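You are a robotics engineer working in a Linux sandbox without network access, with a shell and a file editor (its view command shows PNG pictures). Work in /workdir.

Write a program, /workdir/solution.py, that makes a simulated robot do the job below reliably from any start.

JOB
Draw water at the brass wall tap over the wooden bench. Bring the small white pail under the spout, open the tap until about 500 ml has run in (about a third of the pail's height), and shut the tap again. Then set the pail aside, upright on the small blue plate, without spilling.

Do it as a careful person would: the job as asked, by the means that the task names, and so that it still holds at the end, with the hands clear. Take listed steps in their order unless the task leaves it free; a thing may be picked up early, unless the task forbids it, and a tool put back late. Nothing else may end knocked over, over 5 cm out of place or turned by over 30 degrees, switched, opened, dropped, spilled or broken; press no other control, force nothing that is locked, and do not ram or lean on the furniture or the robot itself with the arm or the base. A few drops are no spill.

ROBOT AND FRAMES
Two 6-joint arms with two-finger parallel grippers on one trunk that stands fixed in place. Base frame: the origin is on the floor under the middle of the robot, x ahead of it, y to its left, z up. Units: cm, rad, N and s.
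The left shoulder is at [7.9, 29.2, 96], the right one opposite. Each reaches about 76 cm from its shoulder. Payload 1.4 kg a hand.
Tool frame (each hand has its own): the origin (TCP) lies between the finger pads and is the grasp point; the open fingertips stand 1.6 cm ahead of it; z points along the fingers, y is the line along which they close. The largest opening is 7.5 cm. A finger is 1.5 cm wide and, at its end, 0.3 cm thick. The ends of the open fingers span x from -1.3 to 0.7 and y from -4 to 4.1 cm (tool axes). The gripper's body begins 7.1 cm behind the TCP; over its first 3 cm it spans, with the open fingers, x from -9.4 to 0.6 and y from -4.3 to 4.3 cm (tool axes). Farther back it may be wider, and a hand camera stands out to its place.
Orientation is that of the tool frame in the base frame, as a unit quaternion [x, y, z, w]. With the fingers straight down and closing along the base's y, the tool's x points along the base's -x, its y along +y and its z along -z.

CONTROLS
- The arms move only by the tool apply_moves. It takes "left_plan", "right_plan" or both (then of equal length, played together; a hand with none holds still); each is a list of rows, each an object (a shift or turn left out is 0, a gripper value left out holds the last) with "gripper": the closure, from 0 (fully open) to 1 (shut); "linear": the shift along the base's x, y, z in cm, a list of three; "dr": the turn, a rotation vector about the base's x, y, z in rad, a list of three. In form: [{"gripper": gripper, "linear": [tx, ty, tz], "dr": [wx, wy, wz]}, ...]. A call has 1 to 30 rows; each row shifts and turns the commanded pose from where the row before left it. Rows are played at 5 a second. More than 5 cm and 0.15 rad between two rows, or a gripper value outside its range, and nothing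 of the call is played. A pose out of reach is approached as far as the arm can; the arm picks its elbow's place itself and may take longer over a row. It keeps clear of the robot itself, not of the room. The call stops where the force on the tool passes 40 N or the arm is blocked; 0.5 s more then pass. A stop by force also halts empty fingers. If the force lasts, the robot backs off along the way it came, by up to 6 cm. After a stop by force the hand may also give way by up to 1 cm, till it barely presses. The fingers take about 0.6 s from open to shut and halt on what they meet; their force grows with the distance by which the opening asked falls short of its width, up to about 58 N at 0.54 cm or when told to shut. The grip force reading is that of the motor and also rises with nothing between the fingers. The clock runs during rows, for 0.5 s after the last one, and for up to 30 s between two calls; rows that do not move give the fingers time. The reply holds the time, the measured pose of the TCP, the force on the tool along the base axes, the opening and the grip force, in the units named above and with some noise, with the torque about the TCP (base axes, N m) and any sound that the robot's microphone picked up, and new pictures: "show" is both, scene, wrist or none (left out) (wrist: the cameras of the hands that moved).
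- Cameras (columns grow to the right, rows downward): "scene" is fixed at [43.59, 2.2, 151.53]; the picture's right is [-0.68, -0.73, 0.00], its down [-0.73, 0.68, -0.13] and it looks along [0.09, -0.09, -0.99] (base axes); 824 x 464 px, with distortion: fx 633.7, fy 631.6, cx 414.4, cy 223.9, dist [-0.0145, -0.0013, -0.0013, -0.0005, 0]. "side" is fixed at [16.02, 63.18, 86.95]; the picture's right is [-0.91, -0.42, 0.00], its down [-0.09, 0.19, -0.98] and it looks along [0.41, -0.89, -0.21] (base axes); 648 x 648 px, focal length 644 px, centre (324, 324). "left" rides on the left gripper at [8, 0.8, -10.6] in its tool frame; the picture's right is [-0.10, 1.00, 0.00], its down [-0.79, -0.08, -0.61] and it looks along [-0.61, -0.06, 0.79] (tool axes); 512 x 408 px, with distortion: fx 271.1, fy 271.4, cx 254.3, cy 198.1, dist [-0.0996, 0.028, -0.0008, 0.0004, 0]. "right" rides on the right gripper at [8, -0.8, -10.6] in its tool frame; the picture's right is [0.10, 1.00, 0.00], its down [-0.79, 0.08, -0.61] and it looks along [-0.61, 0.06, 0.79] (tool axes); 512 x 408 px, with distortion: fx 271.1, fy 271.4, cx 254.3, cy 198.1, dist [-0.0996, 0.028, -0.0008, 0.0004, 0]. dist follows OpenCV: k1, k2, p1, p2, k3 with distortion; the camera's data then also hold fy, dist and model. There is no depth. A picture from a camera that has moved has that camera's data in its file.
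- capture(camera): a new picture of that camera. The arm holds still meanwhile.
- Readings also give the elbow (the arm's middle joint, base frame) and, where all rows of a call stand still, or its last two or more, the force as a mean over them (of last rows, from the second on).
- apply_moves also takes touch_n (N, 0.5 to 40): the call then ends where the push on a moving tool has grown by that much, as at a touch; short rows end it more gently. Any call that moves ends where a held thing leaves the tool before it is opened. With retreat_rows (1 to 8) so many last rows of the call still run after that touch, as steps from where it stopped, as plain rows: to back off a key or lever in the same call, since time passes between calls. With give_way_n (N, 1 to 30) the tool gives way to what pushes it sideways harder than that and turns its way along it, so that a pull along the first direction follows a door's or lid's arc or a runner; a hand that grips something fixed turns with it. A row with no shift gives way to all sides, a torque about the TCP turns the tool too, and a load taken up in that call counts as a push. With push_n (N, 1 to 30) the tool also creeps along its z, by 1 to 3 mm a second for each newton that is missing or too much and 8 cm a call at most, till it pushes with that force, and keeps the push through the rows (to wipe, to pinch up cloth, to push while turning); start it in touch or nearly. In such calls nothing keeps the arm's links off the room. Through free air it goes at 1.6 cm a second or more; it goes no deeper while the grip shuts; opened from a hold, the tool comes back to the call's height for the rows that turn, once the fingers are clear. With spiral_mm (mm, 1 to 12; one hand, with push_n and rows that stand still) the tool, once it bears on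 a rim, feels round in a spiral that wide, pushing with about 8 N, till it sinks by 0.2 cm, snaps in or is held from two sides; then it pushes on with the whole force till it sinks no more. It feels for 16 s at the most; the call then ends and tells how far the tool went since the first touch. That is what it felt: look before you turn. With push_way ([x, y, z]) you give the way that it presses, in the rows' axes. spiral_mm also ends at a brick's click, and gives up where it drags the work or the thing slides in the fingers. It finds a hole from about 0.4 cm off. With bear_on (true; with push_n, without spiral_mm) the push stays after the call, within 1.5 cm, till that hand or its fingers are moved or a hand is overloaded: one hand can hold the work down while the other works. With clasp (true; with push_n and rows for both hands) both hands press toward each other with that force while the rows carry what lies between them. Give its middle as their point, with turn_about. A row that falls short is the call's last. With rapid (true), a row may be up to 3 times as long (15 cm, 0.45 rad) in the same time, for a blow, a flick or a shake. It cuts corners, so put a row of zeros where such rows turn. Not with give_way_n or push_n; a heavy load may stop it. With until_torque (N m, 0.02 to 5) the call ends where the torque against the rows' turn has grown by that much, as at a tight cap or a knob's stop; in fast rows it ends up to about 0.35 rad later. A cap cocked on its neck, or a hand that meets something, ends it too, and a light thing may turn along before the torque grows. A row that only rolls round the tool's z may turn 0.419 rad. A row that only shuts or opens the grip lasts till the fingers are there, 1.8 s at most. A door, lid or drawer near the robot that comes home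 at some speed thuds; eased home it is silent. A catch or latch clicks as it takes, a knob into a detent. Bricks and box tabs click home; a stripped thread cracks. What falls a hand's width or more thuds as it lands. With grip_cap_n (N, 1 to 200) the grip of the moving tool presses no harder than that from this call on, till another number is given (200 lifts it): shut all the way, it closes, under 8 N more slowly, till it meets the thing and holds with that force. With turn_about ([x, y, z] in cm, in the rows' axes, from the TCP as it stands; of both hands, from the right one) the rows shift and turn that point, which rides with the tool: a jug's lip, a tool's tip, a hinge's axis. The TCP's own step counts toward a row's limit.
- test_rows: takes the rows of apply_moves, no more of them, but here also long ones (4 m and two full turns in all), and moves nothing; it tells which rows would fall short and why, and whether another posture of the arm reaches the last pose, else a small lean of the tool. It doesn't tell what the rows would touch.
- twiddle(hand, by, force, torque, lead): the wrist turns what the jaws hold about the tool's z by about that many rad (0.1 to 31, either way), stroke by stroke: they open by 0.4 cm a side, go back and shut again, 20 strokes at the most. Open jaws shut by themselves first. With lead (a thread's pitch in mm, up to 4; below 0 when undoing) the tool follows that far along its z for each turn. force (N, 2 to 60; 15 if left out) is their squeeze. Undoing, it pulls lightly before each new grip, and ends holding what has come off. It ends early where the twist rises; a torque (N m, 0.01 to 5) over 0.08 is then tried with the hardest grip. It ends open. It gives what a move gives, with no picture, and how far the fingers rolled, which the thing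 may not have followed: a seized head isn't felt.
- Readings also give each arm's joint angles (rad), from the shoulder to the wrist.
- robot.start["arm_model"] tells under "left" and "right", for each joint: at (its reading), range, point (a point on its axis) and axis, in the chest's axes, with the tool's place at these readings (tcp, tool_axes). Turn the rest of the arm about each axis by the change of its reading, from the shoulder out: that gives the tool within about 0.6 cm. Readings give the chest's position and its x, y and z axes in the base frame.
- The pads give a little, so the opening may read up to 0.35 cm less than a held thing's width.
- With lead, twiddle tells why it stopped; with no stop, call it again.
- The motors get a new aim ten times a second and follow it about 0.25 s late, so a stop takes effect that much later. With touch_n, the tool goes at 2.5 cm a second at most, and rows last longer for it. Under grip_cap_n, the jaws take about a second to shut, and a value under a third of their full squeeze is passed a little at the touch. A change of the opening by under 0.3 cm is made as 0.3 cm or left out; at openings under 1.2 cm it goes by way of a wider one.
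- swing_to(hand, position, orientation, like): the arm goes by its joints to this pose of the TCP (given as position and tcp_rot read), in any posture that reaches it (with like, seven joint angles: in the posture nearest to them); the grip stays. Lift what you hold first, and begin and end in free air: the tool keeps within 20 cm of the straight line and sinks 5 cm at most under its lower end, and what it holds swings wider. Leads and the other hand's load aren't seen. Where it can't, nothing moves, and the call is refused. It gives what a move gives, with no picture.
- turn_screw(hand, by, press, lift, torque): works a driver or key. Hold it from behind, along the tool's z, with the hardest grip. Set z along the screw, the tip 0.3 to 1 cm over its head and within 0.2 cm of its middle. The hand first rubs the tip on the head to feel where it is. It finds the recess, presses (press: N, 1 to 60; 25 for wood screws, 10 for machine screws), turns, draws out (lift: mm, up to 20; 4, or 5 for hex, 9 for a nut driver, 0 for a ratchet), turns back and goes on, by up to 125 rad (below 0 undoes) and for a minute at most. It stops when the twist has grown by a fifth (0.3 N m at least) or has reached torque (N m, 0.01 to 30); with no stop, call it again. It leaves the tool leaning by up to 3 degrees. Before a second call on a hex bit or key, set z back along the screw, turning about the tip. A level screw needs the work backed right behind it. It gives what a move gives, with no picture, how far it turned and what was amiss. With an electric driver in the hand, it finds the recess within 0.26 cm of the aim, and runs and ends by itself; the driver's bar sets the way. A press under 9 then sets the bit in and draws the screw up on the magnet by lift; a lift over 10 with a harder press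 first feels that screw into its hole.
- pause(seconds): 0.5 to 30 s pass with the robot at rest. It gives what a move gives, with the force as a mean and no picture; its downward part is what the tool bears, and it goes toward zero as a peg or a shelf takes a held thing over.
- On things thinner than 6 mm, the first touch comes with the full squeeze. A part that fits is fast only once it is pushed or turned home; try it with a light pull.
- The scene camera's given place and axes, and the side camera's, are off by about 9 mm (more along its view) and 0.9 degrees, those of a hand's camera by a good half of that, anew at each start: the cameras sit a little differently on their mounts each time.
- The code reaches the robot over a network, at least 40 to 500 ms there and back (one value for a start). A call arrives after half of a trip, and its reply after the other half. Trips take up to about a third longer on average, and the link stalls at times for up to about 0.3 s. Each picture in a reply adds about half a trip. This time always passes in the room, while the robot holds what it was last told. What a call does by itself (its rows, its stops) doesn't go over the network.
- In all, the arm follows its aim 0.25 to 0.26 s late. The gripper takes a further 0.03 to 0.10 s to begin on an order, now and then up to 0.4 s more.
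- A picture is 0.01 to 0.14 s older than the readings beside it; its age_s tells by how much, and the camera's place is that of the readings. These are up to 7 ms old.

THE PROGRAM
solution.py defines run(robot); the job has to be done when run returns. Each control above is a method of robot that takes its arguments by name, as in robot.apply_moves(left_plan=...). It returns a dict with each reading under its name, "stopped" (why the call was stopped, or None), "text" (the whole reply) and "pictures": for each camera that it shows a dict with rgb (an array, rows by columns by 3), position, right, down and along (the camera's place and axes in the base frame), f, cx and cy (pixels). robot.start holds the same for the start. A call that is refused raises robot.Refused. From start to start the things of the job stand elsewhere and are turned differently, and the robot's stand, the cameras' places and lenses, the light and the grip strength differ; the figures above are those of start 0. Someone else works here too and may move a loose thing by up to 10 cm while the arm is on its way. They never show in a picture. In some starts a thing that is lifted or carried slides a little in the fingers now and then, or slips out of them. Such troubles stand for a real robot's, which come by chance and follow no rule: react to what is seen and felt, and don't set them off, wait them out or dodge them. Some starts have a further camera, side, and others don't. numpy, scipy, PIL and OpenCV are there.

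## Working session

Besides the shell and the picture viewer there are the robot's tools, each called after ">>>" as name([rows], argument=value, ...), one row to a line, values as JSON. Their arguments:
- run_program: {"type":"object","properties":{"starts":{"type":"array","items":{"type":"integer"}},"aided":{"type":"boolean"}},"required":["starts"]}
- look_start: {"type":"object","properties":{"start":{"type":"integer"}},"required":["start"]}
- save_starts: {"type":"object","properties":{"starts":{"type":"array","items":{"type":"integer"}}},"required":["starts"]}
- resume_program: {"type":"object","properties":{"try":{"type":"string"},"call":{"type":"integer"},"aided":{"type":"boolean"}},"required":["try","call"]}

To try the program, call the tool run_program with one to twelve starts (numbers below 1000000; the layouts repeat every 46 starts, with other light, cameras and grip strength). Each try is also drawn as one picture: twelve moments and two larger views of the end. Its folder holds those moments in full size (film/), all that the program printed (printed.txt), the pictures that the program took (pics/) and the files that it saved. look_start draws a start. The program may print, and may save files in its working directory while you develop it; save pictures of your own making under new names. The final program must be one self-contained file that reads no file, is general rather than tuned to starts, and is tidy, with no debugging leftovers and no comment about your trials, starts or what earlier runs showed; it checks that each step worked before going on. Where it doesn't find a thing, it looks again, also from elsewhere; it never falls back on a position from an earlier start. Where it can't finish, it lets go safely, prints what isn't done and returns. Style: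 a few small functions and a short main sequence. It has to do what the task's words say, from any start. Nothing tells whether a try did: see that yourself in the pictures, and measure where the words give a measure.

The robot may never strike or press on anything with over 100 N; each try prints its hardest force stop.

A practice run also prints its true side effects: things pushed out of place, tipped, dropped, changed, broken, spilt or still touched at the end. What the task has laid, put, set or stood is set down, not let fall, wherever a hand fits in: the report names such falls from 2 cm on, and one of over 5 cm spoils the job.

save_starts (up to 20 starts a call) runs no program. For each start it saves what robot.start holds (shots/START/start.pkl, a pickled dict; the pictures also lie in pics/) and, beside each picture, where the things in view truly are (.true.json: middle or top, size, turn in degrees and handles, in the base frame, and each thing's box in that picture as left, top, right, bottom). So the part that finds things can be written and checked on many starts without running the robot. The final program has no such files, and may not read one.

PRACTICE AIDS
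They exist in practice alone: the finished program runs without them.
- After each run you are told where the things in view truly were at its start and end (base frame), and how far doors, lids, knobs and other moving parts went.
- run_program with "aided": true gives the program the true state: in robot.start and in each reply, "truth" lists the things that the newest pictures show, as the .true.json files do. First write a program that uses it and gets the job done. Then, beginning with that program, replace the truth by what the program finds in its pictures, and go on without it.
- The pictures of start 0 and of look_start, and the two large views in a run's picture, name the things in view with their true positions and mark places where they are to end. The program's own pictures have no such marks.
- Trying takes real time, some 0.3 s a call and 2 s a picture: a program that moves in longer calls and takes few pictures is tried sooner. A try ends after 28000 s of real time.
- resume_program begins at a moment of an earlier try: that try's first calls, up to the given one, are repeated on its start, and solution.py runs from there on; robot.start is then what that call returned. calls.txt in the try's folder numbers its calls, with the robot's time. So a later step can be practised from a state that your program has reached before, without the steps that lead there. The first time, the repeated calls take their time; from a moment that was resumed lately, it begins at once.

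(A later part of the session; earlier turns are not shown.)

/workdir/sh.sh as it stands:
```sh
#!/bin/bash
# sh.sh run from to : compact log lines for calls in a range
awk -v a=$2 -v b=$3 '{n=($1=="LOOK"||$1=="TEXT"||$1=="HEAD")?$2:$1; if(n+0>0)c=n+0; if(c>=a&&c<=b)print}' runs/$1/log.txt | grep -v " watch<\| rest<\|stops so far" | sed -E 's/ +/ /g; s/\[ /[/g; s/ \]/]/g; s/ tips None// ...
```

>>> run_program(starts=[4,41,3,16,10,33,24,14,35,29,34,44], aided=true)

```text
start 4: the program ran to its end; ended at 448 s after 253 calls; force stops 1, the hardest at 40 N; side effects: side plate was pushed out of place; picture: runs/043_start4/film.png
truly, at the start (base frame, cm): small berry pail middle [58.1, -20.8, 52.0], turned -117.0 degrees; side plate middle [58.5, 7.9, 46.2], turned -180.0 degrees; shower flow control middle [68.9, -22.5, 104.0], turned to 0.0 degrees (shut 0.0, open 90.0); tap head middle [69.1, 0.0, 73.5], turned to 0.0 degrees (shut 0.0, open 85.0)
truly, at the end (base frame, cm): small berry pail middle [64.3, 5.1, 52.7], turned -54.0 degrees; side plate middle [64.3, 5.3, 46.2], turned 170.0 degrees; shower flow control middle [68.9, -22.5, 104.0], turned to 0.0 degrees (shut 0.0, open 90.0)
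truly, parts that move: shower flow control turns from 0 (shut) to 90 (open) degrees: 0 at the start, 0 to 0 on the way, 0 at the end; tap head turns from 0 (shut) to 85 (open) degrees: 0 at the start, 0 to 31.6 on the way, -0 at the end
LEVEL held up 76 hold<carry<fill<work
LEVEL held up 83 hold<carry<fill<work
LEVEL held up 89 hold<carry<fill<work
TROUBLE 155.6 the pail did not get to its place
LEVEL held up 97 hold<carry<fill<work
LEVEL head 1.1
LEVEL 12.5 s, timed 290, gauge 292 (0.097) False
LEVEL held up 143 hold<fill<work
LEVEL head 1.1
LEVEL 21.5 s, timed 499, gauge 0 (0.029) True
LEVEL 21.5 s, timed 499, gauge 562 (0.054) True
LEVEL held up 206 hold<carry<serve<wor
LEVEL held up 211 hold<carry<serve<wor
LEVEL held up 219 hold<carry<serve<wor
TROUBLE 384.5 the pail did not get to its place
LEVEL held up 228 hold<carry<serve<wor
LEVEL 21.5 s, timed 531, gauge 534 (0.059) True
LEVEL off 0.4 lean 0.4
About 533 ml drawn; the tap is shut; the pail stands on the plate.

real 566 s, cpu 28 s, 156 MB

start 41: the program ran to its end; ended at 442 s after 269 calls; force stops 2, the hardest at 44 N; side effects: none; picture: runs/043_start41/film.png
truly, at the start (base frame, cm): small berry pail middle [54.5, -32.8, 52.0], turned 49.0 degrees; side plate middle [53.7, 9.9, 46.2], turned -32.0 degrees; shower flow control middle [68.9, -22.5, 104.0], turned to 0.0 degrees (shut 0.0, open 90.0); tap head middle [69.1, 0.0, 73.5], turned to 0.0 degrees (shut 0.0, open 85.0)
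truly, at the end (base frame, cm): small berry pail middle [62.7, 1.0, 53.4], turned 102.0 degrees; side plate middle [53.7, 9.9, 46.2], turned -32.0 degrees; shower flow control middle [68.9, -22.5, 104.0], turned to 0.0 degrees (shut 0.0, open 90.0)
truly, parts that move: shower flow control turns from 0 (shut) to 90 (open) degrees: 0 at the start, 0 to 0 on the way, 0 at the end; tap head turns from 0 (shut) to 85 (open) degrees: 0 at the start, 0 to 0 on the way, 0 at the end; shower heat control turns from 0 (shut) to 180 (open) degrees: 0 at the start, 0 to 0 on the way, 0 at the end
il did not get to its place
LEVEL held up 131 hold<carry<fill<work
LEVEL held up 139 hold<carry<fill<work
LEVEL held up 144 hold<carry<fill<work
LEVEL held up 149 hold<carry<fill<work
TROUBLE 232.8 the pail did not get to its place
LEVEL held up 154 hold<carry<fill<work
LEVEL held up 162 hold<carry<fill<work
LEVEL held up 170 hold<carry<fill<work
LEVEL held up 182 hold<carry<fill<work
TROUBLE 281.4 the pail did not get to its place
LEVEL held up 190 hold<carry<fill<work
LEVEL held up 199 hold<carry<fill<work
LEVEL held up 204 hold<carry<fill<work
LEVEL held up 209 hold<carry<fill<work
TROUBLE 326.7 the pail did not get to its place
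LEVEL held up 214 hold<carry<fill<work
LEVEL held up 219 hold<carry<fill<work
LEVEL held up 227 hold<carry<fill<work
LEVEL held up 232 hold<carry<fill<work
TROUBLE 368.0 the pail did not get to its place
LEVEL held up 237 hold<carry<fill<work
LEVEL held up 247 hold<carry<fill<work
LEVEL held up 253 hold<carry<fill<work
TROUBLE 424.4 the pail did not get to its place
About 0 ml drawn; the tap is shut; NOT DONE: the filled pail is not standing on the plate.

real 626 s, cpu 29 s, 159 MB

start 3: the program ran to its end; ended at 657 s after 337 calls; force stops 0; side effects: none; picture: runs/043_start3/film.png
truly, at the start (base frame, cm): small berry pail middle [44.9, -15.1, 52.0], turned -76.0 degrees; side plate middle [44.1, 4.1, 46.2], turned 177.0 degrees; tap head middle [69.1, 0.0, 73.5], turned to 0.0 degrees (shut 0.0, open 85.0)
truly, at the end (base frame, cm): small berry pail middle [44.3, 3.0, 52.7], turned -85.0 degrees; side plate middle [44.2, 3.1, 46.2], turned -175.0 degrees
truly, parts that move: tap head turns from 0 (shut) to 85 (open) degrees: 0 at the start, 0 to 31.3 on the way, -0 at the end; shower flow control turns from 0 (shut) to 90 (open) degrees: 0 at the start, 0 to 0 on the way, 0 at the end
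 held up 169 hold<carry<fill<work
TROUBLE 331.3 the pail did not get to its place
LEVEL held up 174 hold<carry<fill<work
LEVEL held up 179 hold<carry<fill<work
LEVEL held up 184 hold<carry<fill<work
LEVEL held up 189 hold<carry<fill<work
TROUBLE 369.1 the pail did not get to its place
LEVEL held up 194 hold<carry<fill<work
LEVEL held up 199 hold<carry<fill<work
LEVEL held up 204 hold<carry<fill<work
LEVEL held up 209 hold<carry<fill<work
TROUBLE 406.1 the pail did not get to its place
LEVEL held up 214 hold<carry<fill<work
LEVEL held up 219 hold<carry<fill<work
LEVEL held up 224 hold<carry<fill<work
LEVEL held up 229 hold<carry<fill<work
TROUBLE 442.4 the pail did not get to its place
LEVEL held up 234 hold<carry<fill<work
LEVEL held up 239 hold<carry<fill<work
LEVEL held up 244 hold<carry<fill<work
LEVEL held up 249 hold<carry<fill<work
TROUBLE 478.3 the pail did not get to its place
LEVEL head -4.0
LEVEL 21.9 s, timed 509, gauge 506 (0.076) True
LEVEL 21.9 s, timed 508, gauge 518 (0.089) True
LEVEL off 0.5 lean 2.7
About 513 ml drawn; the tap is shut; the pail stands on the plate.

real 725 s, cpu 34 s, 156 MB

start 16: the program ran to its end; ended at 314 s after 183 calls; force stops 0; side effects: none; picture: runs/043_start16/film.png
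truly, at the start (base frame, cm): small berry pail middle [60.9, -20.0, 52.0], turned -158.0 degrees; side plate middle [46.3, 9.0, 46.2], turned 106.0 degrees; shower flow control middle [68.9, -17.5, 104.0], turned to 0.0 degrees (shut 0.0, open 90.0); tap head middle [69.1, 5.0, 73.5], turned to 0.0 degrees (shut 0.0, open 85.0); shower heat control middle [68.9, -42.5, 104.0], turned to 0.0 degrees (shut 0.0, open 180.0)
truly, at the end (base frame, cm): small berry pail middle [44.7, 8.6, 52.7], turned -124.0 degrees; side plate middle [44.9, 8.3, 46.2], turned 115.0 degrees; shower flow control middle [68.9, -17.5, 104.0], turned to 0.0 degrees (shut 0.0, open 90.0); shower heat control middle [68.9, -42.5, 104.0], turned to 0.0 degrees (shut 0.0, open 180.0)
truly, parts that move: shower flow control turns from 0 (shut) to 90 (open) degrees: 0 at the start, 0 to 0 on the way, 0 at the end; tap head turns from 0 (shut) to 85 (open) degrees: 0 at the start, 0 to 31.2 on the way, -0 at the end; shower heat control turns from 0 (shut) to 180 (open) degrees: 0 at the start, 0 to 0 on the way, 0 at the end
LEVEL head 0.7
LEVEL 12.4 s, timed 288, gauge 302 (0.106) False
LEVEL head -0.0
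TROUBLE 235.4 the left arm stopped: stopped in row 9 (left hand): the arm was blocked; the commanded pose is now the measured one
LEVEL 21.2 s, timed 496, gauge 501 (0.123) True
LEVEL off 0.9 lean 2.5
About 498 ml drawn; the tap is shut; the pail stands on the plate.

real 400 s, cpu 17 s, 150 MB

start 10: the program ran to its end; ended at 306 s after 178 calls; force stops 0; side effects: none; picture: runs/043_start10/film.png
truly, at the start (base frame, cm): small berry pail middle [53.1, -33.3, 52.0], turned 32.0 degrees; side plate middle [50.4, 5.0, 46.2], turned 101.0 degrees; shower flow control middle [63.9, -22.5, 104.0], turned to 0.0 degrees (shut 0.0, open 90.0); tap head middle [64.1, 0.0, 73.5], turned to 0.0 degrees (shut 0.0, open 85.0)
truly, at the end (base frame, cm): small berry pail middle [50.9, 4.4, 52.7], turned 103.0 degrees; side plate middle [50.7, 4.6, 46.2], turned 99.0 degrees; shower flow control middle [63.9, -22.5, 104.0], turned to 0.0 degrees (shut 0.0, open 90.0)
truly, parts that move: shower flow control turns from 0 (shut) to 90 (open) degrees: 0 at the start, 0 to 0 on the way, 0 at the end; tap head turns from 0 (shut) to 85 (open) degrees: 0 at the start, 0 to 30.8 on the way, -0 at the end
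LEVEL head 0.2
LEVEL 12.2 s, timed 283, gauge 302 (0.116) False
LEVEL head -0.5
LEVEL 20.9 s, timed 490, gauge 468 (0.096) True
LEVEL 20.9 s, timed 479, gauge 490 (0.128) True
LEVEL off 0.3 lean 1.0
About 484 ml drawn; the tap is shut; the pail stands on the plate.

real 385 s, cpu 19 s, 155 MB

start 33: the program ran to its end; ended at 313 s after 191 calls; force stops 0; side effects: none; picture: runs/043_start33/film.png
truly, at the start (base frame, cm): small berry pail middle [45.4, -39.5, 52.0], turned 101.0 degrees; side plate middle [51.1, 1.8, 46.2], turned 75.0 degrees; shower flow control middle [63.9, -27.5, 104.0], turned to 0.0 degrees (shut 0.0, open 90.0); tap head middle [64.1, -5.0, 73.5], turned to 0.0 degrees (shut 0.0, open 85.0)
truly, at the end (base frame, cm): small berry pail middle [51.6, 1.4, 52.7], turned 170.0 degrees; side plate middle [51.4, 1.5, 46.2], turned 75.0 degrees; shower flow control middle [63.9, -27.5, 104.0], turned to 0.0 degrees (shut 0.0, open 90.0); tap head middle [64.1, -5.0, 73.5], turned to -0.0 degrees (shut 0.0, open 85.0)
truly, parts that move: shower flow control turns from 0 (shut) to 90 (open) degrees: 0 at the start, 0 to 0 on the way, 0 at the end; tap head turns from 0 (shut) to 85 (open) degrees: 0 at the start, 0 to 31.5 on the way, -0 at the end
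LEVEL head -1.1
LEVEL 11.7 s, timed 271, gauge 318 (0.109) False
LEVEL head -2.4
LEVEL 21.1 s, timed 502, gauge 495 (0.086) True
LEVEL 21.1 s, timed 499, gauge 495 (0.134) True
LEVEL off 0.8 lean 2.1
About 497 ml drawn; the tap is shut; the pail stands on the plate.

real 403 s, cpu 25 s, 157 MB

start 24: the program ran to its end; ended at 325 s after 156 calls; force stops 0; side effects: none; picture: runs/043_start24/film.png
truly, at the start (base frame, cm): small berry pail middle [53.0, -22.4, 52.0], turned 91.0 degrees; side plate middle [53.7, 3.4, 46.2], turned -139.0 degrees; shower flow control middle [63.9, -22.5, 104.0], turned to 0.0 degrees (shut 0.0, open 90.0); tap head middle [64.1, 0.0, 73.5], turned to 0.0 degrees (shut 0.0, open 85.0)
truly, at the end (base frame, cm): small berry pail middle [54.1, 2.8, 52.7], turned 146.0 degrees; side plate middle [54.0, 3.1, 46.2], turned -140.0 degrees; shower flow control middle [63.9, -22.5, 104.0], turned to 0.0 degrees (shut 0.0, open 90.0)
truly, parts that move: shower flow control turns from 0 (shut) to 90 (open) degrees: 0 at the start, 0 to 0 on the way, 0 at the end; tap head turns from 0 (shut) to 85 (open) degrees: 0 at the start, 0 to 31.7 on the way, -0 at the end
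LEVEL head 0.7
LEVEL 12.4 s, timed 288, gauge 308 (0.095) False
LEVEL head -2.6
LEVEL 22.0 s, timed 516, gauge 0 (0.016) True
LEVEL 22.0 s, timed 516, gauge 518 (0.066) True
LEVEL 22.0 s, timed 517, gauge 501 (0.112) True
LEVEL off 0.7 lean 1.4
About 509 ml drawn; the tap is shut; the pail stands on the plate.

real 388 s, cpu 20 s, 155 MB

start 14: the program ran to its end; ended at 273 s after 165 calls; force stops 0; side effects: none; picture: runs/043_start14/film.png
truly, at the start (base frame, cm): small berry pail middle [44.6, -20.7, 52.0], turned 62.0 degrees; side plate middle [50.0, 8.4, 46.2], turned -168.0 degrees; shower flow control middle [63.9, -17.5, 104.0], turned to 0.0 degrees (shut 0.0, open 90.0); tap head middle [64.1, 5.0, 73.5], turned to 0.0 degrees (shut 0.0, open 85.0); shower heat control middle [63.9, -42.5, 104.0], turned to 0.0 degrees (shut 0.0, open 180.0)
truly, at the end (base frame, cm): small berry pail middle [50.9, 7.3, 52.9], turned 95.0 degrees; side plate middle [50.8, 7.4, 46.2], turned -166.0 degrees; shower flow control middle [63.9, -17.5, 104.0], turned to 0.0 degrees (shut 0.0, open 90.0); shower heat control middle [63.9, -42.5, 104.0], turned to 0.0 degrees (shut 0.0, open 180.0); tap head middle [64.1, 5.0, 73.5], turned to -0.0 degrees (shut 0.0, open 85.0)
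truly, parts that move: shower flow control turns from 0 (shut) to 90 (open) degrees: 0 at the start, 0 to 0 on the way, 0 at the end; tap head turns from 0 (shut) to 85 (open) degrees: 0 at the start, 0 to 30.3 on the way, -0 at the end; shower heat control turns from 0 (shut) to 180 (open) degrees: 0 at the start, 0 to 0 on the way, 0 at the end
LEVEL head -0.1
LEVEL 12.0 s, timed 278, gauge 271 (0.129) False
LEVEL head -0.3
LEVEL 21.7 s, timed 501, gauge 484 (0.092) True
LEVEL 21.7 s, timed 493, gauge 484 (0.136) True
LEVEL off 0.3 lean 3.1
About 489 ml drawn; the tap is shut; the pail stands on the plate.

real 356 s, cpu 20 s, 154 MB

start 35: the program ran to its end; ended at 302 s after 167 calls; force stops 0; side effects: none; picture: runs/043_start35/film.png
truly, at the start (base frame, cm): small berry pail middle [48.2, -22.9, 52.0], turned 135.0 degrees; side plate middle [38.8, 18.9, 46.2], turned 87.0 degrees; shower flow control middle [63.9, -22.5, 104.0], turned to 0.0 degrees (shut 0.0, open 90.0); tap head middle [64.1, 0.0, 73.5], turned to 0.0 degrees (shut 0.0, open 85.0); shower heat control middle [63.9, -47.5, 104.0], turned to 0.0 degrees (shut 0.0, open 180.0)
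truly, at the end (base frame, cm): small berry pail middle [39.3, 17.9, 53.0], turned 147.0 degrees; side plate middle [39.3, 18.1, 46.2], turned 89.0 degrees; shower flow control middle [63.9, -22.5, 104.0], turned to 0.0 degrees (shut 0.0, open 90.0); shower heat control middle [63.9, -47.5, 104.0], turned to 0.0 degrees (shut 0.0, open 180.0)
truly, parts that move: shower flow control turns from 0 (shut) to 90 (open) degrees: 0 at the start, 0 to 0 on the way, 0 at the end; tap head turns from 0 (shut) to 85 (open) degrees: 0 at the start, 0 to 32.4 on the way, -0 at the end; shower heat control turns from 0 (shut) to 180 (open) degrees: 0 at the start, 0 to 0 on the way, 0 at the end
LEVEL head -2.3
LEVEL 12.5 s, timed 290, gauge 292 (0.094) False
LEVEL head -1.0
LEVEL 21.4 s, timed 497, gauge 534 (0.099) True
LEVEL 21.4 s, timed 516, gauge 518 (0.128) True
LEVEL off 0.8 lean 4.0
About 517 ml drawn; the tap is shut; the pail stands on the plate.

real 374 s, cpu 21 s, 158 MB

start 29: the program ran to its end; ended at 369 s after 178 calls; force stops 0; side effects: none; picture: runs/043_start29/film.png
truly, at the start (base frame, cm): small berry pail middle [37.9, -26.2, 52.0], turned 98.0 degrees; side plate middle [46.5, -1.8, 46.2], turned -107.0 degrees; shower flow control middle [58.9, -22.5, 104.0], turned to 0.0 degrees (shut 0.0, open 90.0); tap head middle [59.1, 0.0, 73.5], turned to 0.0 degrees (shut 0.0, open 85.0); shower heat control middle [58.9, -47.5, 104.0], turned to 0.0 degrees (shut 0.0, open 180.0)
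truly, at the end (base frame, cm): small berry pail middle [47.6, -2.9, 52.9], turned 149.0 degrees; side plate middle [47.3, -2.9, 46.2], turned -104.0 degrees; shower flow control middle [58.9, -22.5, 104.0], turned to 0.0 degrees (shut 0.0, open 90.0); shower heat control middle [58.9, -47.5, 104.0], turned to 0.0 degrees (shut 0.0, open 180.0); tap head middle [59.1, 0.0, 73.5], turned to -0.0 degrees (shut 0.0, open 85.0)
truly, parts that move: shower flow control turns from 0 (shut) to 90 (open) degrees: 0 at the start, 0 to 0 on the way, 0 at the end; tap head turns from 0 (shut) to 85 (open) degrees: 0 at the start, 0 to 31.3 on the way, -0 at the end; shower heat control turns from 0 (shut) to 180 (open) degrees: 0 at the start, 0 to 0 on the way, 0 at the end
TROUBLE 143.0 the pail did not get to its place
LEVEL head 0.6
LEVEL 12.4 s, timed 288, gauge 360 (0.087) False
LEVEL head 1.1
LEVEL 20.7 s, timed 498, gauge 479 (0.086) True
LEVEL 20.7 s, timed 489, gauge 495 (0.117) True
LEVEL off 0.3 lean 2.6
About 492 ml drawn; the tap is shut; the pail stands on the plate.

real 460 s, cpu 23 s, 155 MB

start 34: the program ran to its end; ended at 342 s after 183 calls; force stops 0; side effects: none; picture: runs/043_start34/film.png
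truly, at the start (base frame, cm): small berry pail middle [50.3, -22.6, 52.0], turned 167.0 degrees; side plate middle [47.9, -0.6, 46.2], turned -94.0 degrees; shower flow control middle [63.9, -27.5, 104.0], turned to 0.0 degrees (shut 0.0, open 90.0); tap head middle [64.1, -5.0, 73.5], turned to 0.0 degrees (shut 0.0, open 85.0); shower heat control middle [63.9, -52.5, 104.0], turned to 0.0 degrees (shut 0.0, open 180.0)
truly, at the end (base frame, cm): small berry pail middle [49.6, -0.6, 52.7], turned 173.0 degrees; side plate middle [49.5, -0.4, 46.2], turned -105.0 degrees; shower flow control middle [63.9, -27.5, 104.0], turned to 0.0 degrees (shut 0.0, open 90.0); tap head middle [64.1, -5.0, 73.5], turned to -0.0 degrees (shut 0.0, open 85.0); shower heat control middle [63.9, -52.5, 104.0], turned to 0.0 degrees (shut 0.0, open 180.0)
truly, parts that move: shower flow control turns from 0 (shut) to 90 (open) degrees: 0 at the start, 0 to 0 on the way, 0 at the end; tap head turns from 0 (shut) to 85 (open) degrees: 0 at the start, 0 to 31.7 on the way, -0 at the end; shower heat control turns from 0 (shut) to 180 (open) degrees: 0 at the start, 0 to 0 on the way, 0 at the end
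LEVEL head -0.8
LEVEL 12.7 s, timed 295, gauge 297 (0.111) False
LEVEL head 0.4
LEVEL 21.8 s, timed 506, gauge 529 (0.088) True
LEVEL 21.8 s, timed 518, gauge 518 (0.111) True
LEVEL off 0.6 lean 1.8
About 518 ml drawn; the tap is shut; the pail stands on the plate.

real 435 s, cpu 20 s, 155 MB

start 44: the program ran to its end; ended at 305 s after 185 calls; force stops 0; side effects: none; picture: runs/043_start44/film.png
truly, at the start (base frame, cm): small berry pail middle [59.0, -7.3, 52.0], turned -85.0 degrees; side plate middle [53.0, 14.1, 46.2], turned -53.0 degrees; shower flow control middle [68.9, -17.5, 104.0], turned to 0.0 degrees (shut 0.0, open 90.0); tap head middle [69.1, 5.0, 73.5], turned to 0.0 degrees (shut 0.0, open 85.0)
truly, at the end (base frame, cm): small berry pail middle [53.8, 13.6, 52.7], turned -61.0 degrees; side plate middle [53.6, 13.8, 46.2], turned -55.0 degrees; shower flow control middle [68.9, -17.5, 104.0], turned to 0.0 degrees (shut 0.0, open 90.0)
truly, parts that move: shower flow control turns from 0 (shut) to 90 (open) degrees: 0 at the start, 0 to 0 on the way, 0 at the end; tap head turns from 0 (shut) to 85 (open) degrees: 0 at the start, 0 to 30.6 on the way, -0 at the end
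LEVEL head 1.1
LEVEL 12.0 s, timed 278, gauge 287 (0.091) False
LEVEL head 1.0
LEVEL 21.5 s, timed 501, gauge 484 (0.065) True
LEVEL 21.5 s, timed 493, gauge 490 (0.111) True
LEVEL off 0.7 lean 2.5
About 491 ml drawn; the tap is shut; the pail stands on the plate.

real 420 s, cpu 22 s, 155 MB
```

```bash
cd /workdir && ./sh.sh 043_start3 40 125 260
```

```text
LOOK 40 left t84.5 approach<take<fetch<work {'tap': 0.86, 'plate': 0.5, 'pail': 0.81} fix [-0.48 -1.02 0.49] [-1.13 -2.72 -2.79] tips [0.15 0.7 0.13]
 head 0.0 (true 0.0) plate [43.9 5.33] true [44.1, 4.1, 46.2] pail [46.01 21.82 51.96] lean 0.4 true [46.1, 20.7, 52.0] 0
 41 l t87.5 approach<take<fetch<wo to [46.2 25.76 63.27] err [0.14 -0.38 0.15] [-0.5 -0.4 -1.3] F [-4.1, -0.5, 4.0] w 6.01 el 1.92 ht -36/26 lag [0.1 0.2 -0.3 -0.1 0. 0.6] 
LOOK 42 left t88.7 approach<take<fetch<work {'tap': 0.13, 'plate': 0.31, 'pail': 0.91} fix [-0.41 -1.04 0.55] [-0.21 -2.24 -2.9] tips [0.12 0.7 0.21]
 plate [43.67 6.51] true [44.1, 4.1, 46.2] pail [45.91 22.17 51.94] lean 0.1 true [46.1, 20.7, 52.0] 0
 43 l t93.2 take<fetch<work to [50.57 25.5 56.01] err [0.2 0.46 -0.08] [-0.2 0.3 0.7] F [-1.1, -0.6, 5.7] w 6.01 el 1.873 ht -27/56 lag [-0.2 -0.3 -0.3 -0.2 -0.1 -0.2] 
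 44 l grip 0 -> 0.85 56.7
 45 l t96.6 take<fetch to [50.73 25.83 58.32] err [-0.81 -0.02 -1.05] [-0. 1.5 0.1] F [1.4, 0.2, -5.0] w 0.78 el 1.946 ht -28/55 lag [0.7 -0.1 0.8 -0. -1.2 -0.1] 
 46 l t98.1 take<fetch to [50.73 25.83 58.32] err [-0.15 0.02 -0.21] [0. 0.3 0.2] F [0.3, -0.4, -5.1] w 0.78 el 1.95 ht -27/56 lag [0.8 -0.2 1. -0.1 -1.5 -0.3] 
 47 l t100.1 take<fetch to [50.73 25.82 61.02] err [0.17 0.07 0.14] [0.2 -0.3 0.1] F [-0.1, 1.1, -5.0] w 0.78 el 2.028 ht -27/57 lag [0.7 -0.2 0.9 -0.3 -1.3 -0.3] 
 48 l t101.8 carry<fill to [51.98 24.01 61.11] err [-0.14 -0.05 0.14] [0.4 0.1 -0.6] F [-0.9, 1.1, -2.8] w 0.78 el 1.993 ht -27/56 lag [0.8 -0.2 0.7 -0.6 -1.4 0.2] 
 49 l t103.5 carry<fill to [53.07 22.12 61.07] err [0.68 0.06 0.76] [-0. -1.2 -0.1] F [-2.4, 1.2, 2.2] w 1.25 el 1.934 ht -26/58 lag [0.1 -0.2 -0. -0.6 -0.3 0.3] 
 50 l t105.0 carry<fill to [53.07 22.12 61.07] err [0.1 -0.07 0.03] [-0.3 0. 0.4] F [0.0, 0.1, 0.9] w 0.67 el 1.934 ht -26/57 lag [0. -0.2 -0. -0.3 -0.3 -0.1] 
 51 l t106.8 carry<fill to [54.15 20.24 61.46] err [-0.38 0.15 -0.27] [-0. 0.1 -0.4] F [-2.3, 1.4, 1.2] w 0.67 el 1.902 ht -26/56 lag [0.4 -0.3 0.2 -0.3 -0.4 0.3] 
 52 l t108.6 carry<fill to [55.01 18.41 61.33] err [0.02 -0.06 0.07] [0.4 0.1 0.2] F [-2.2, 0.9, 1.2] w 0.67 el 1.848 ht -22/56 lag [0.4 -0.2 0.2 -0.6 -0.4 0.1] 
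 53 l t110.3 carry<fill to [56.23 16.41 61.46] err [0.14 0.03 0.12] [0.1 -0.2 0.1] F [-2.8, 1.4, 2.7] w 0.67 el 1.784 ht -19/57 lag [0.3 -0.3 0. -0.7 -0.3 0.1] 
 54 l t112.0 carry<fill to [57.12 15.01 61.52] err [-0.01 -0.01 -0.05] [-0.1 0.3 -0.3] F [-4.7, 1.3, 4.8] w 0.67 el 1.73 ht -17/56 lag [0.3 -0.3 0.1 -0.6 -0.6 0.4] 
 55 l t113.8 carry<fill to [57.86 13.56 61.46] err [-0.1 -0.01 -0.09] [0.1 -0. -0.2] F [-2.2, 1.1, 2.4] w 0.67 el 1.674 ht -14/57 lag [0.4 -0.3 0.2 -0.6 -0.6 0.6] 
 56 l t116.2 hold<carry to [58.41 12.59 61.2] err [-0.27 0.16 -0.43] [0.2 0.4 0.5] F [-2.7, 2.9, -1.1] w 0.67 el 1.567 ht -9/51 lag [0.6 -0.4 0.6 -0.8 -1.1 0.1] 
 57 l t118.1 hold<carry to [59.08 11.59 61.06] err [0.3 -0.09 0.39] [-0.3 -0.4 -0.3] F [-3.6, 2.2, 1.5] w 0.67 el 1.415 ht -6/47 lag [0.3 -0.3 0.2 -0.5 -0.7 0.5] 
LOOK 59 right t122.5 hold<carry<fill<work {'tap': 0.92, 'plate': 0.27, 'pail': 0.65} fix [-0.01 -1.68 0.83] [-1.81 -1.37 -0.79]
 head 0.0 (true 0.0) pail [58.25 6.78 56.3] lean 3.8 true [57.4, 5.9, 56.8] 5
 60 l t125.5 hold<carry to [57.18 11.63 61.62] err [-0.83 0.36 -1.31] [0.4 1.5 0.4] F [-0.4, 1.4, -4.0] w 0.67 el 1.407 ht 0/39 lag [1.2 -0.7 1.5 -0.8 -2.3 0.] 
 61 l t127.2 hold<carry to [57.18 11.63 61.62] err [-0.09 -0. -0.18] [0. 0.1 0.2] F [-1.7, 1.9, -2.5] w 0.67 el 1.405 ht -0/40 lag [1.3 -0.7 1.7 -0.9 -2.4 -0.2] 
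LOOK 62 right t128.3 hold<carry<fill<work {'tap': 0.92, 'plate': 0.1, 'pail': 0.7} fix [0.31 -1.59 0.65] [-1.84 -1.37 -0.78]
 head 0.0 (true 0.0) pail [55.65 7.28 55.57] lean 11.2 true [54.6, 6.5, 56.4] 13
 63 l t131.1 hold<carry to [58.82 10.18 61.8] err [0.31 0.16 1.13] [0.2 -0.5 -0.2] F [-6.9, 4.7, 2.7] w 0.67 el 1.098 ht 7/37 lag [0.9 -0.8 0.6 -1.1 -1.8 -0.3] 
 64 l t132.6 hold<carry to [58.82 10.18 61.8] err [0.57 -0.37 0.54] [-0.2 -1. -0.4] F [-2.3, 1.2, 0.2] w 0.67 el 1.058 ht 7/37 lag [0.4 -0.5 0. -1. -0.8 0.1] 
 65 l t134.1 hold<carry to [58.82 10.18 61.8] err [0.42 -0.37 0.38] [-0.6 -0.8 -0.1] F [3.3, -1.9, -1.5] w 0.67 el 1.063 ht 6/37 lag [-0.1 -0.1 -0.3 -0.3 0. 0.2] 
LOOK 66 right t135.2 hold<carry<fill<work {'tap': 0.91, 'plate': 0.17, 'pail': 0.57} fix [0.1 -1.64 0.79] [-1.82 -1.37 -0.79]
 head 0.0 (true 0.0) pail [57.79 6. 56.25] lean 15.9 true [56.4, 5.2, 56.7] 19
 67 l t138.0 hold<carry to [58.62 10.42 61.03] err [-0.24 -0.15 -0.16] [0.4 -0. 0.1] F [-8.6, 4.3, 3.5] w 0.67 el 0.983 ht 8/32 lag [0.2 0. -0.1 -0.8 0.1 0.1] 
LOOK 68 right t139.1 hold<carry<fill<work {'tap': 0.91, 'plate': 0.11, 'pail': 0.69} fix [0.24 -1.6 0.7] [-1.82 -1.36 -0.79]
 head 0.0 (true 0.0) pail [56.19 6.35 54.77] lean 21.0 true [55.1, 5.4, 55.7] 23
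 69 l t142.2 hold<carry to [60.11 9.22 60.42] err [0.12 -0.02 0.18] [-0.2 0.6 -0.2] F [0.4, -0.2, 0.2] w 0.67 el 1.037 ht 1/38 lag [0. 0. -0.3 -0.6 -0.5 0.2] 
LOOK 70 right t143.3 hold<carry<fill<work {'tap': 0.91, 'plate': 0.18, 'pail': 0.66} fix [0.04 -1.64 0.82] [-1.8 -1.35 -0.79]
 head 0.0 (true 0.0) pail [58.44 4.67 54.85] lean 12.6 true [57.5, 4.0, 55.5] 15
 71 l t146.2 hold<carry to [60.84 8.73 59.47] err [-0.23 0.15 -0.14] [0.6 0.3 0.2] F [-2.7, 0.7, 2.9] w 0.67 el 1.103 ht -3/43 lag [0.3 -0.1 -0.1 -1.1 -0.8 -0.] 
 72 l t148.2 hold<carry to [61.51 8.23 57.78] err [-0.37 0.15 -0.47] [0.3 0.8 -0.2] F [-5.1, 1.0, 2.6] w 0.67 el 1.105 ht -6/48 lag [0.7 -0.3 0.4 -1.4 -1.6 0.1] 
 73 l t149.8 hold<carry to [61.51 8.23 57.78] err [-0.05 0.02 -0.18] [-0.2 0.2 0.] F [0.9, 0.4, -1.5] w 0.67 el 1.1 ht -6/49 lag [0.7 -0.3 0.5 -1.3 -1.7 0.1] 
LOOK 75 right t152.4 hold<carry<fill<work {'tap': 0.9, 'plate': 0.36, 'pail': 0.62} fix [-0.25 -1.49 0.84] [-1.85 -1.35 -0.74]
 head 0.0 (true 0.0) plate [44.43 4.85] true [44.1, 4.1, 46.2] pail [60.36 3.36 52.46] lean 2.9 true [59.6, 2.4, 52.9] 3
 76 l t155.1 hold<carry to [61.45 8.31 60.08] err [-0.38 0.3 -1.26] [-0.3 -0.5 0.3] F [0.5, -1.1, -4.4] w 0.67 el 1.089 ht -4/45 lag [1.1 -0.6 1.8 -1. -1.2 -0.2] 
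 77 l t156.6 hold<carry to [61.45 8.31 60.08] err [-0.22 0.15 -0.21] [0.4 0.8 0.1] F [0.1, 1.0, -3.2] w 0.67 el 1.068 ht -4/43 lag [1.3 -0.7 2. -1.3 -2. -0.3] 
 78 l t158.3 hold<carry to [61.47 8.34 60.13] err [1.02 -0.53 1.87] [-1.1 -1.5 -0.1] F [-4.9, 3.7, 2.0] w 0.67 el 0.92 ht -2/41 lag [0.3 -0.2 0.2 -0.3 -0.5 -0.2] 
 79 l t160.2 hold<carry to [61.47 8.34 60.13] err [0.11 -0.1 0.31] [-0.3 -0.1 -0.] F [3.9, -1.5, -1.6] w 0.67 el 0.923 ht -1/40 lag [0.2 -0.1 -0.1 -0. -0.4 -0.2] 
LOOK 80 right t161.2 hold<carry<fill<work {'tap': 0.92, 'plate': 0.32, 'pail': 0.65} fix [-0.4 -1.55 0.96] [-1.9 -1.36 -0.72]
 head 0.0 (true 0.0) plate [43.68 5.18] true [43.5, 4.4, 46.2] pail [59.72 3.57 55.36] lean 10.8 true [59.1, 3.0, 55.5] 13
 81 l t163.9 hold<carry to [61.69 8.22 58.85] err [0.07 0.01 0.21] [0.9 0.2 0.1] F [0.3, 0.9, 0.4] w 0.67 el 1.005 ht -4/44 lag [0.1 -0.1 -0.3 -1. -0.6 -0.2] 
 82 l t165.8 hold<carry to [61.85 8.16 57.32] err [-0.19 -0.13 -0.23] [0.1 0.1 -0.1] F [-1.8, 0.5, 3.2] w 0.67 el 1.065 ht -7/49 lag [0.3 0. -0.1 -1. -0.7 -0.1] 
LOOK 83 right t167.0 hold<carry<fill<work {'tap': 0.87, 'plate': 0.32, 'pail': 0.71} fix [-0.26 -1.53 0.9] [-1.85 -1.33 -0.73]
 head 0.0 (true 0.0) plate [43.81 5.22] true [43.5, 4.4, 46.2] pail [60.4 2.7 52.39] lean 1.1 true [59.8, 2.2, 52.5] 2
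 84 l t169.2 hold<carry to [62.62 7.64 57.88] err [-0.12 0.08 -0.28] [-0.1 0.1 -0.5] F [-6.3, 2.3, 3.8] w 0.67 el 1.028 ht -7/50 lag [0.5 -0.1 0.2 -0.9 -0.9 0.4] 
LOOK 85 right t170.3 hold<carry<fill<work {'tap': 0.89, 'plate': 0.32, 'pail': 0.71} fix [-0.43 -1.6 0.96] [-1.87 -1.35 -0.74]
 head 0.0 (true 0.0) plate [43.66 5.18] true [43.5, 4.4, 46.2] pail [61.09 2.31 53.1] lean 0.5 true [60.7, 1.9, 53.1] 1
 86 l t173.5 hold<fill to [63.64 7.31 57.92] err [0.08 -0.11 0.05] [0.1 0.4 1.] F [-5.9, 1.8, 5.5] w 0.67 el 1.044 ht -13/56 lag [0.4 0. 0.1 -1. -1.2 -0.5] 
 87 l t175.9 hold<fill to [64.79 6.8 58.34] err [-0.2 0.13 -0.36] [0.1 0.4 -0.2] F [-3.2, -0.6, 1.6] w 0.67 el 1.037 ht -19/63 lag [0.6 -0.1 0.5 -1.2 -1.5 -0.3] 
LOOK 88 right t177.0 hold<fill<work {'tap': 0.9, 'plate': 0.32, 'pail': 0.7} fix [-0.54 -1.63 1.05] [-1.88 -1.35 -0.73]
 head 0.0 (true 0.0) plate [43.57 5.18] true [43.5, 4.4, 46.2] pail [63.14 1.38 53.78] lean 12.4 true [62.7, 0.7, 54.1] 13
 89 r grip 4.5 -> 4.49 0.3
 90 r t182.8 grasp_tap<work_tap<fil to [59.58 -1.43 75.51] err [0.23 -0.11 0.04] [-0. 0.5 0.1] F [-3.3, -3.0, 3.0] w 4.49 el 1.593 ht 3/71 lag [0.1 -0. -0.4 -0.1 -0.4 -0.4] 
LOOK 91 right t183.9 grasp_tap<work_tap<fill<work {'tap': 0.71} fix [-0.42 -2.38 0.78] [-2.07 -2.36 -1.89] tips [-0.34 -0.47 -0.81]
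 head 0.0 (true 0.0) 
 92 r t185.7 grasp_tap<work_tap<fil to [62.41 -0.25 73.96] err [-0.03 0.33 0.35] [-0.1 -0.9 -0.2] F [-7.3, -4.2, 4.2] w 4.49 el 1.379 ht 2/71 lag [0.1 -0.4 -0.8 -0. 0.5 -0.2] 
LOOK 93 right t186.9 grasp_tap<work_tap<fill<work {'tap': 0.68} fix [-0.67 -2.18 0.77] [-2.27 -2.3 -1.42] tips [-0.35 -0.5 -0.87]
 head 0.0 (true 0.0) 
 94 r t189.3 grasp_tap<work_tap<fil to [66.27 -0.45 73.63] err [0.06 0.12 0.02] [0.3 -0.3 -0.2] F [-2.5, 0.0, 0.5] w 4.49 el 1.121 ht 2/70 lag [0. -0.5 -0.9 -0.5 0.8 -0.1] 
 95 r grip 0 -> 1.01 55.7
 96 r t193.2 work_tap<fill<work to [66.83 -2.12 73.61] err [-0.24 0.01 0.02] [-0.1 0.4 -0.7] F [-14.4, -4.6, 6.4] w 1.01 el 1.258 ht 34/70 lag [0.3 -0.5 -0.8 -0.6 0. 0.6] 
 HEAD 97 194.3 30.9
 102 r t205.9 work_tap<fill<work to [66.35 1.2 73.61] err [-0.09 -1.08 -0.07] [-3.9 1.5 0.3] F [-13.8, -10.5, 8.4] w 1.13 el 0.96 ht -5/69 lag [0.1 0.6 -0.7 3.7 -0.8 -0.5] 
 103 r t207.4 work_tap<fill<work to [66.33 -0.23 73.61] err [0.06 -0.09 0.04] [-2.3 -0.2 0.7] F [5.7, 4.5, -0.2] w 1.01 el 1.077 ht -0/70 lag [-0. -0.4 -0.9 2. 1. -0.8] 
 104 r grip 4.5 -> 4.51 0.1
 105 r t211.3 let_go<work_tap<fill<w to [60.74 -0. 79.36] err [-0.3 -0.54 -1.73] [-0.6 1.8 0.3] F [4.7, 2.5, -3.3] w 4.51 el 1.499 ht 0/68 lag [0.2 0. 1. 0.5 -1.1 -0.5] 
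 106 r t212.8 let_go<work_tap<fill<w to [60.74 -0. 79.36] err [-0.19 -0.2 -0.36] [-0.2 0.3 -0.4] F [1.8, 1.1, -3.2] w 4.51 el 1.499 ht -0/70 lag [0.4 0.2 1.4 0.8 -1.4 -0.] 
 107 r grip 7.5 -> 7.5 0.1
LOOK 109 right t218.8 check_shut<fill<work {'tap': 0.85, 'plate': 0.0, 'pail': 0.72} fix [-0.63 -1.74 1.31] [-1.89 -1.17 -0.83]
 head -6.7 (true -0.0) pail [62.32 1.37 53.1] lean 12.8 true [62.1, 1.1, 53.1] 12
LEVEL head -6.7
LOOK 110 right t220.6 measure<fill<work {'tap': 0.86, 'plate': 0.0, 'pail': 0.72} fix [-0.52 -1.68 1.03] [-1.9 -1.21 -0.83]
 head -0.0 (true -0.0) pail [62.42 1.4 52.89] lean 13.0 true [62.1, 1.1, 53.1] 12
LEVEL 12.4 s, timed 288, gauge 292 (0.092) False
 111 l t222.8 hold<fill to [64.26 7.05 58.27] err [-0.56 0.24 -1.18] [-0.1 0.8 -0.3] F [5.5, -2.0, -8.2] w 0.71 el 1.065 ht -19/61 lag [1.7 -0.7 2.6 -1.9 -3.5 0.1] 
 112 l t224.3 hold<fill to [64.26 7.05 58.27] err [-0.75 0.3 -1.17] [0.7 1.5 0.1] F [1.7, -0.3, -7.0] w 0.71 el 1.079 ht -19/60 lag [2.4 -1. 3.8 -2.5 -4.9 0.] 
 113 l t225.8 hold<fill to [64.26 7.05 58.27] err [-0.72 0.35 -1.14] [1. 1.9 -0.1] F [-1.5, 0.2, -6.7] w 0.71 el 1.075 ht -19/60 lag [3.1 -1.4 5. -3.6 -6.9 0.1] 
 114 l t228.3 relax<hold<fill to [65.15 6.81 58.47] err [-1.27 0.58 -1.48] [2.7 3.2 0.] F [-5.7, 1.4, 4.0] w 0.71 el 1.045 ht -19/61 lag [1.3 -0.6 1.5 -2.7 -3.2 -0.] 
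LEVEL held up 114 hold<fill<work
LOOK 115 right t229.4 hold<fill<work {'tap': 0.9, 'plate': 0.0, 'pail': 0.71} fix [-0.57 -1.68 1.07] [-1.94 -1.23 -0.82]
 head -0.0 (true -0.0) pail [62.2 1.6 52.85] lean 12.1 true [61.9, 1.3, 53.0] 11
 116 l t231.7 hold<fill to [64.19 7.11 58.21] err [-0.38 0.2 -1.09] [0.1 0.6 -0.1] F [8.3, -3.2, -7.9] w 0.71 el 1.058 ht -19/61 lag [1.7 -0.8 2.6 -2.7 -3.8 0.1] 
 117 l t233.3 hold<fill to [64.19 7.11 58.21] err [-0.54 0.21 -1.06] [0.5 0.8 0.1] F [5.0, -0.6, -9.2] w 0.71 el 1.068 ht -19/61 lag [2.2 -1. 3.6 -3.2 -4.6 0.] 
 118 l t234.8 hold<fill to [64.19 7.11 58.21] err [-0.6 0.32 -1.06] [0.8 1.7 0.1] F [4.6, -1.1, -9.6] w 0.71 el 1.072 ht -19/60 lag [2.8 -1.3 4.7 -4. -6.3 -0.1] 
 119 l t237.1 relax<hold<fill to [65.15 6.81 58.47] err [-1.24 0.61 -1.49] [2.6 3.2 0.4] F [-5.4, 1.9, 5.8] w 0.71 el 1.042 ht -19/61 lag [1.2 -0.6 1.5 -2.6 -3.2 -0.4] 
LEVEL held up 119 hold<fill<work
LOOK 120 right t238.3 hold<fill<work {'tap': 0.94, 'plate': 0.0, 'pail': 0.73} fix [-0.64 -1.73 1.18] [-1.94 -1.23 -0.81]
 head -0.0 (true -0.0) pail [62.23 1.66 52.87] lean 12.0 true [62.0, 1.3, 53.0] 11
 121 l t240.5 hold<fill to [64.22 7.11 58.17] err [-0.3 0.2 -1.11] [0.2 0.8 -0.3] F [4.2, -1.6, -6.5] w 0.7 el 1.045 ht -19/61 lag [1.5 -0.8 2.6 -2.7 -4.1 0.] 
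 122 l t242.0 hold<fill to [64.22 7.11 58.17] err [-0.61 0.28 -1.05] [0.3 0.9 0.1] F [4.9, -2.0, -9.0] w 0.7 el 1.075 ht -19/61 lag [2.1 -1.1 3.7 -3. -5. -0.] 
 123 l t243.6 hold<fill to [64.22 7.11 58.17] err [-0.69 0.3 -1.03] [0.8 1.3 0.2] F [3.0, -1.5, -7.5] w 0.71 el 1.079 ht -18/60 lag [2.8 -1.4 4.7 -3.8 -6.3 -0.2] 
 124 l t246.0 relax<hold<fill to [65.15 6.81 58.47] err [-1.23 0.63 -1.49] [2.8 3.4 0.2] F [-6.9, 2.5, 4.9] w 0.7 el 1.042 ht -19/60 lag [1.2 -0.6 1.5 -2.8 -3.4 -0.2] 
LEVEL held up 124 hold<fill<work
LOOK 125 right t247.1 hold<fill<work {'tap': 0.88, 'plate': 0.0, 'pail': 0.72} fix [-0.52 -1.73 1.08] [-1.91 -1.21 -0.84]
 head -0.0 (true -0.0) pail [62.34 1.84 52.6] lean 11.4 true [61.9, 1.3, 53.0] 11
```

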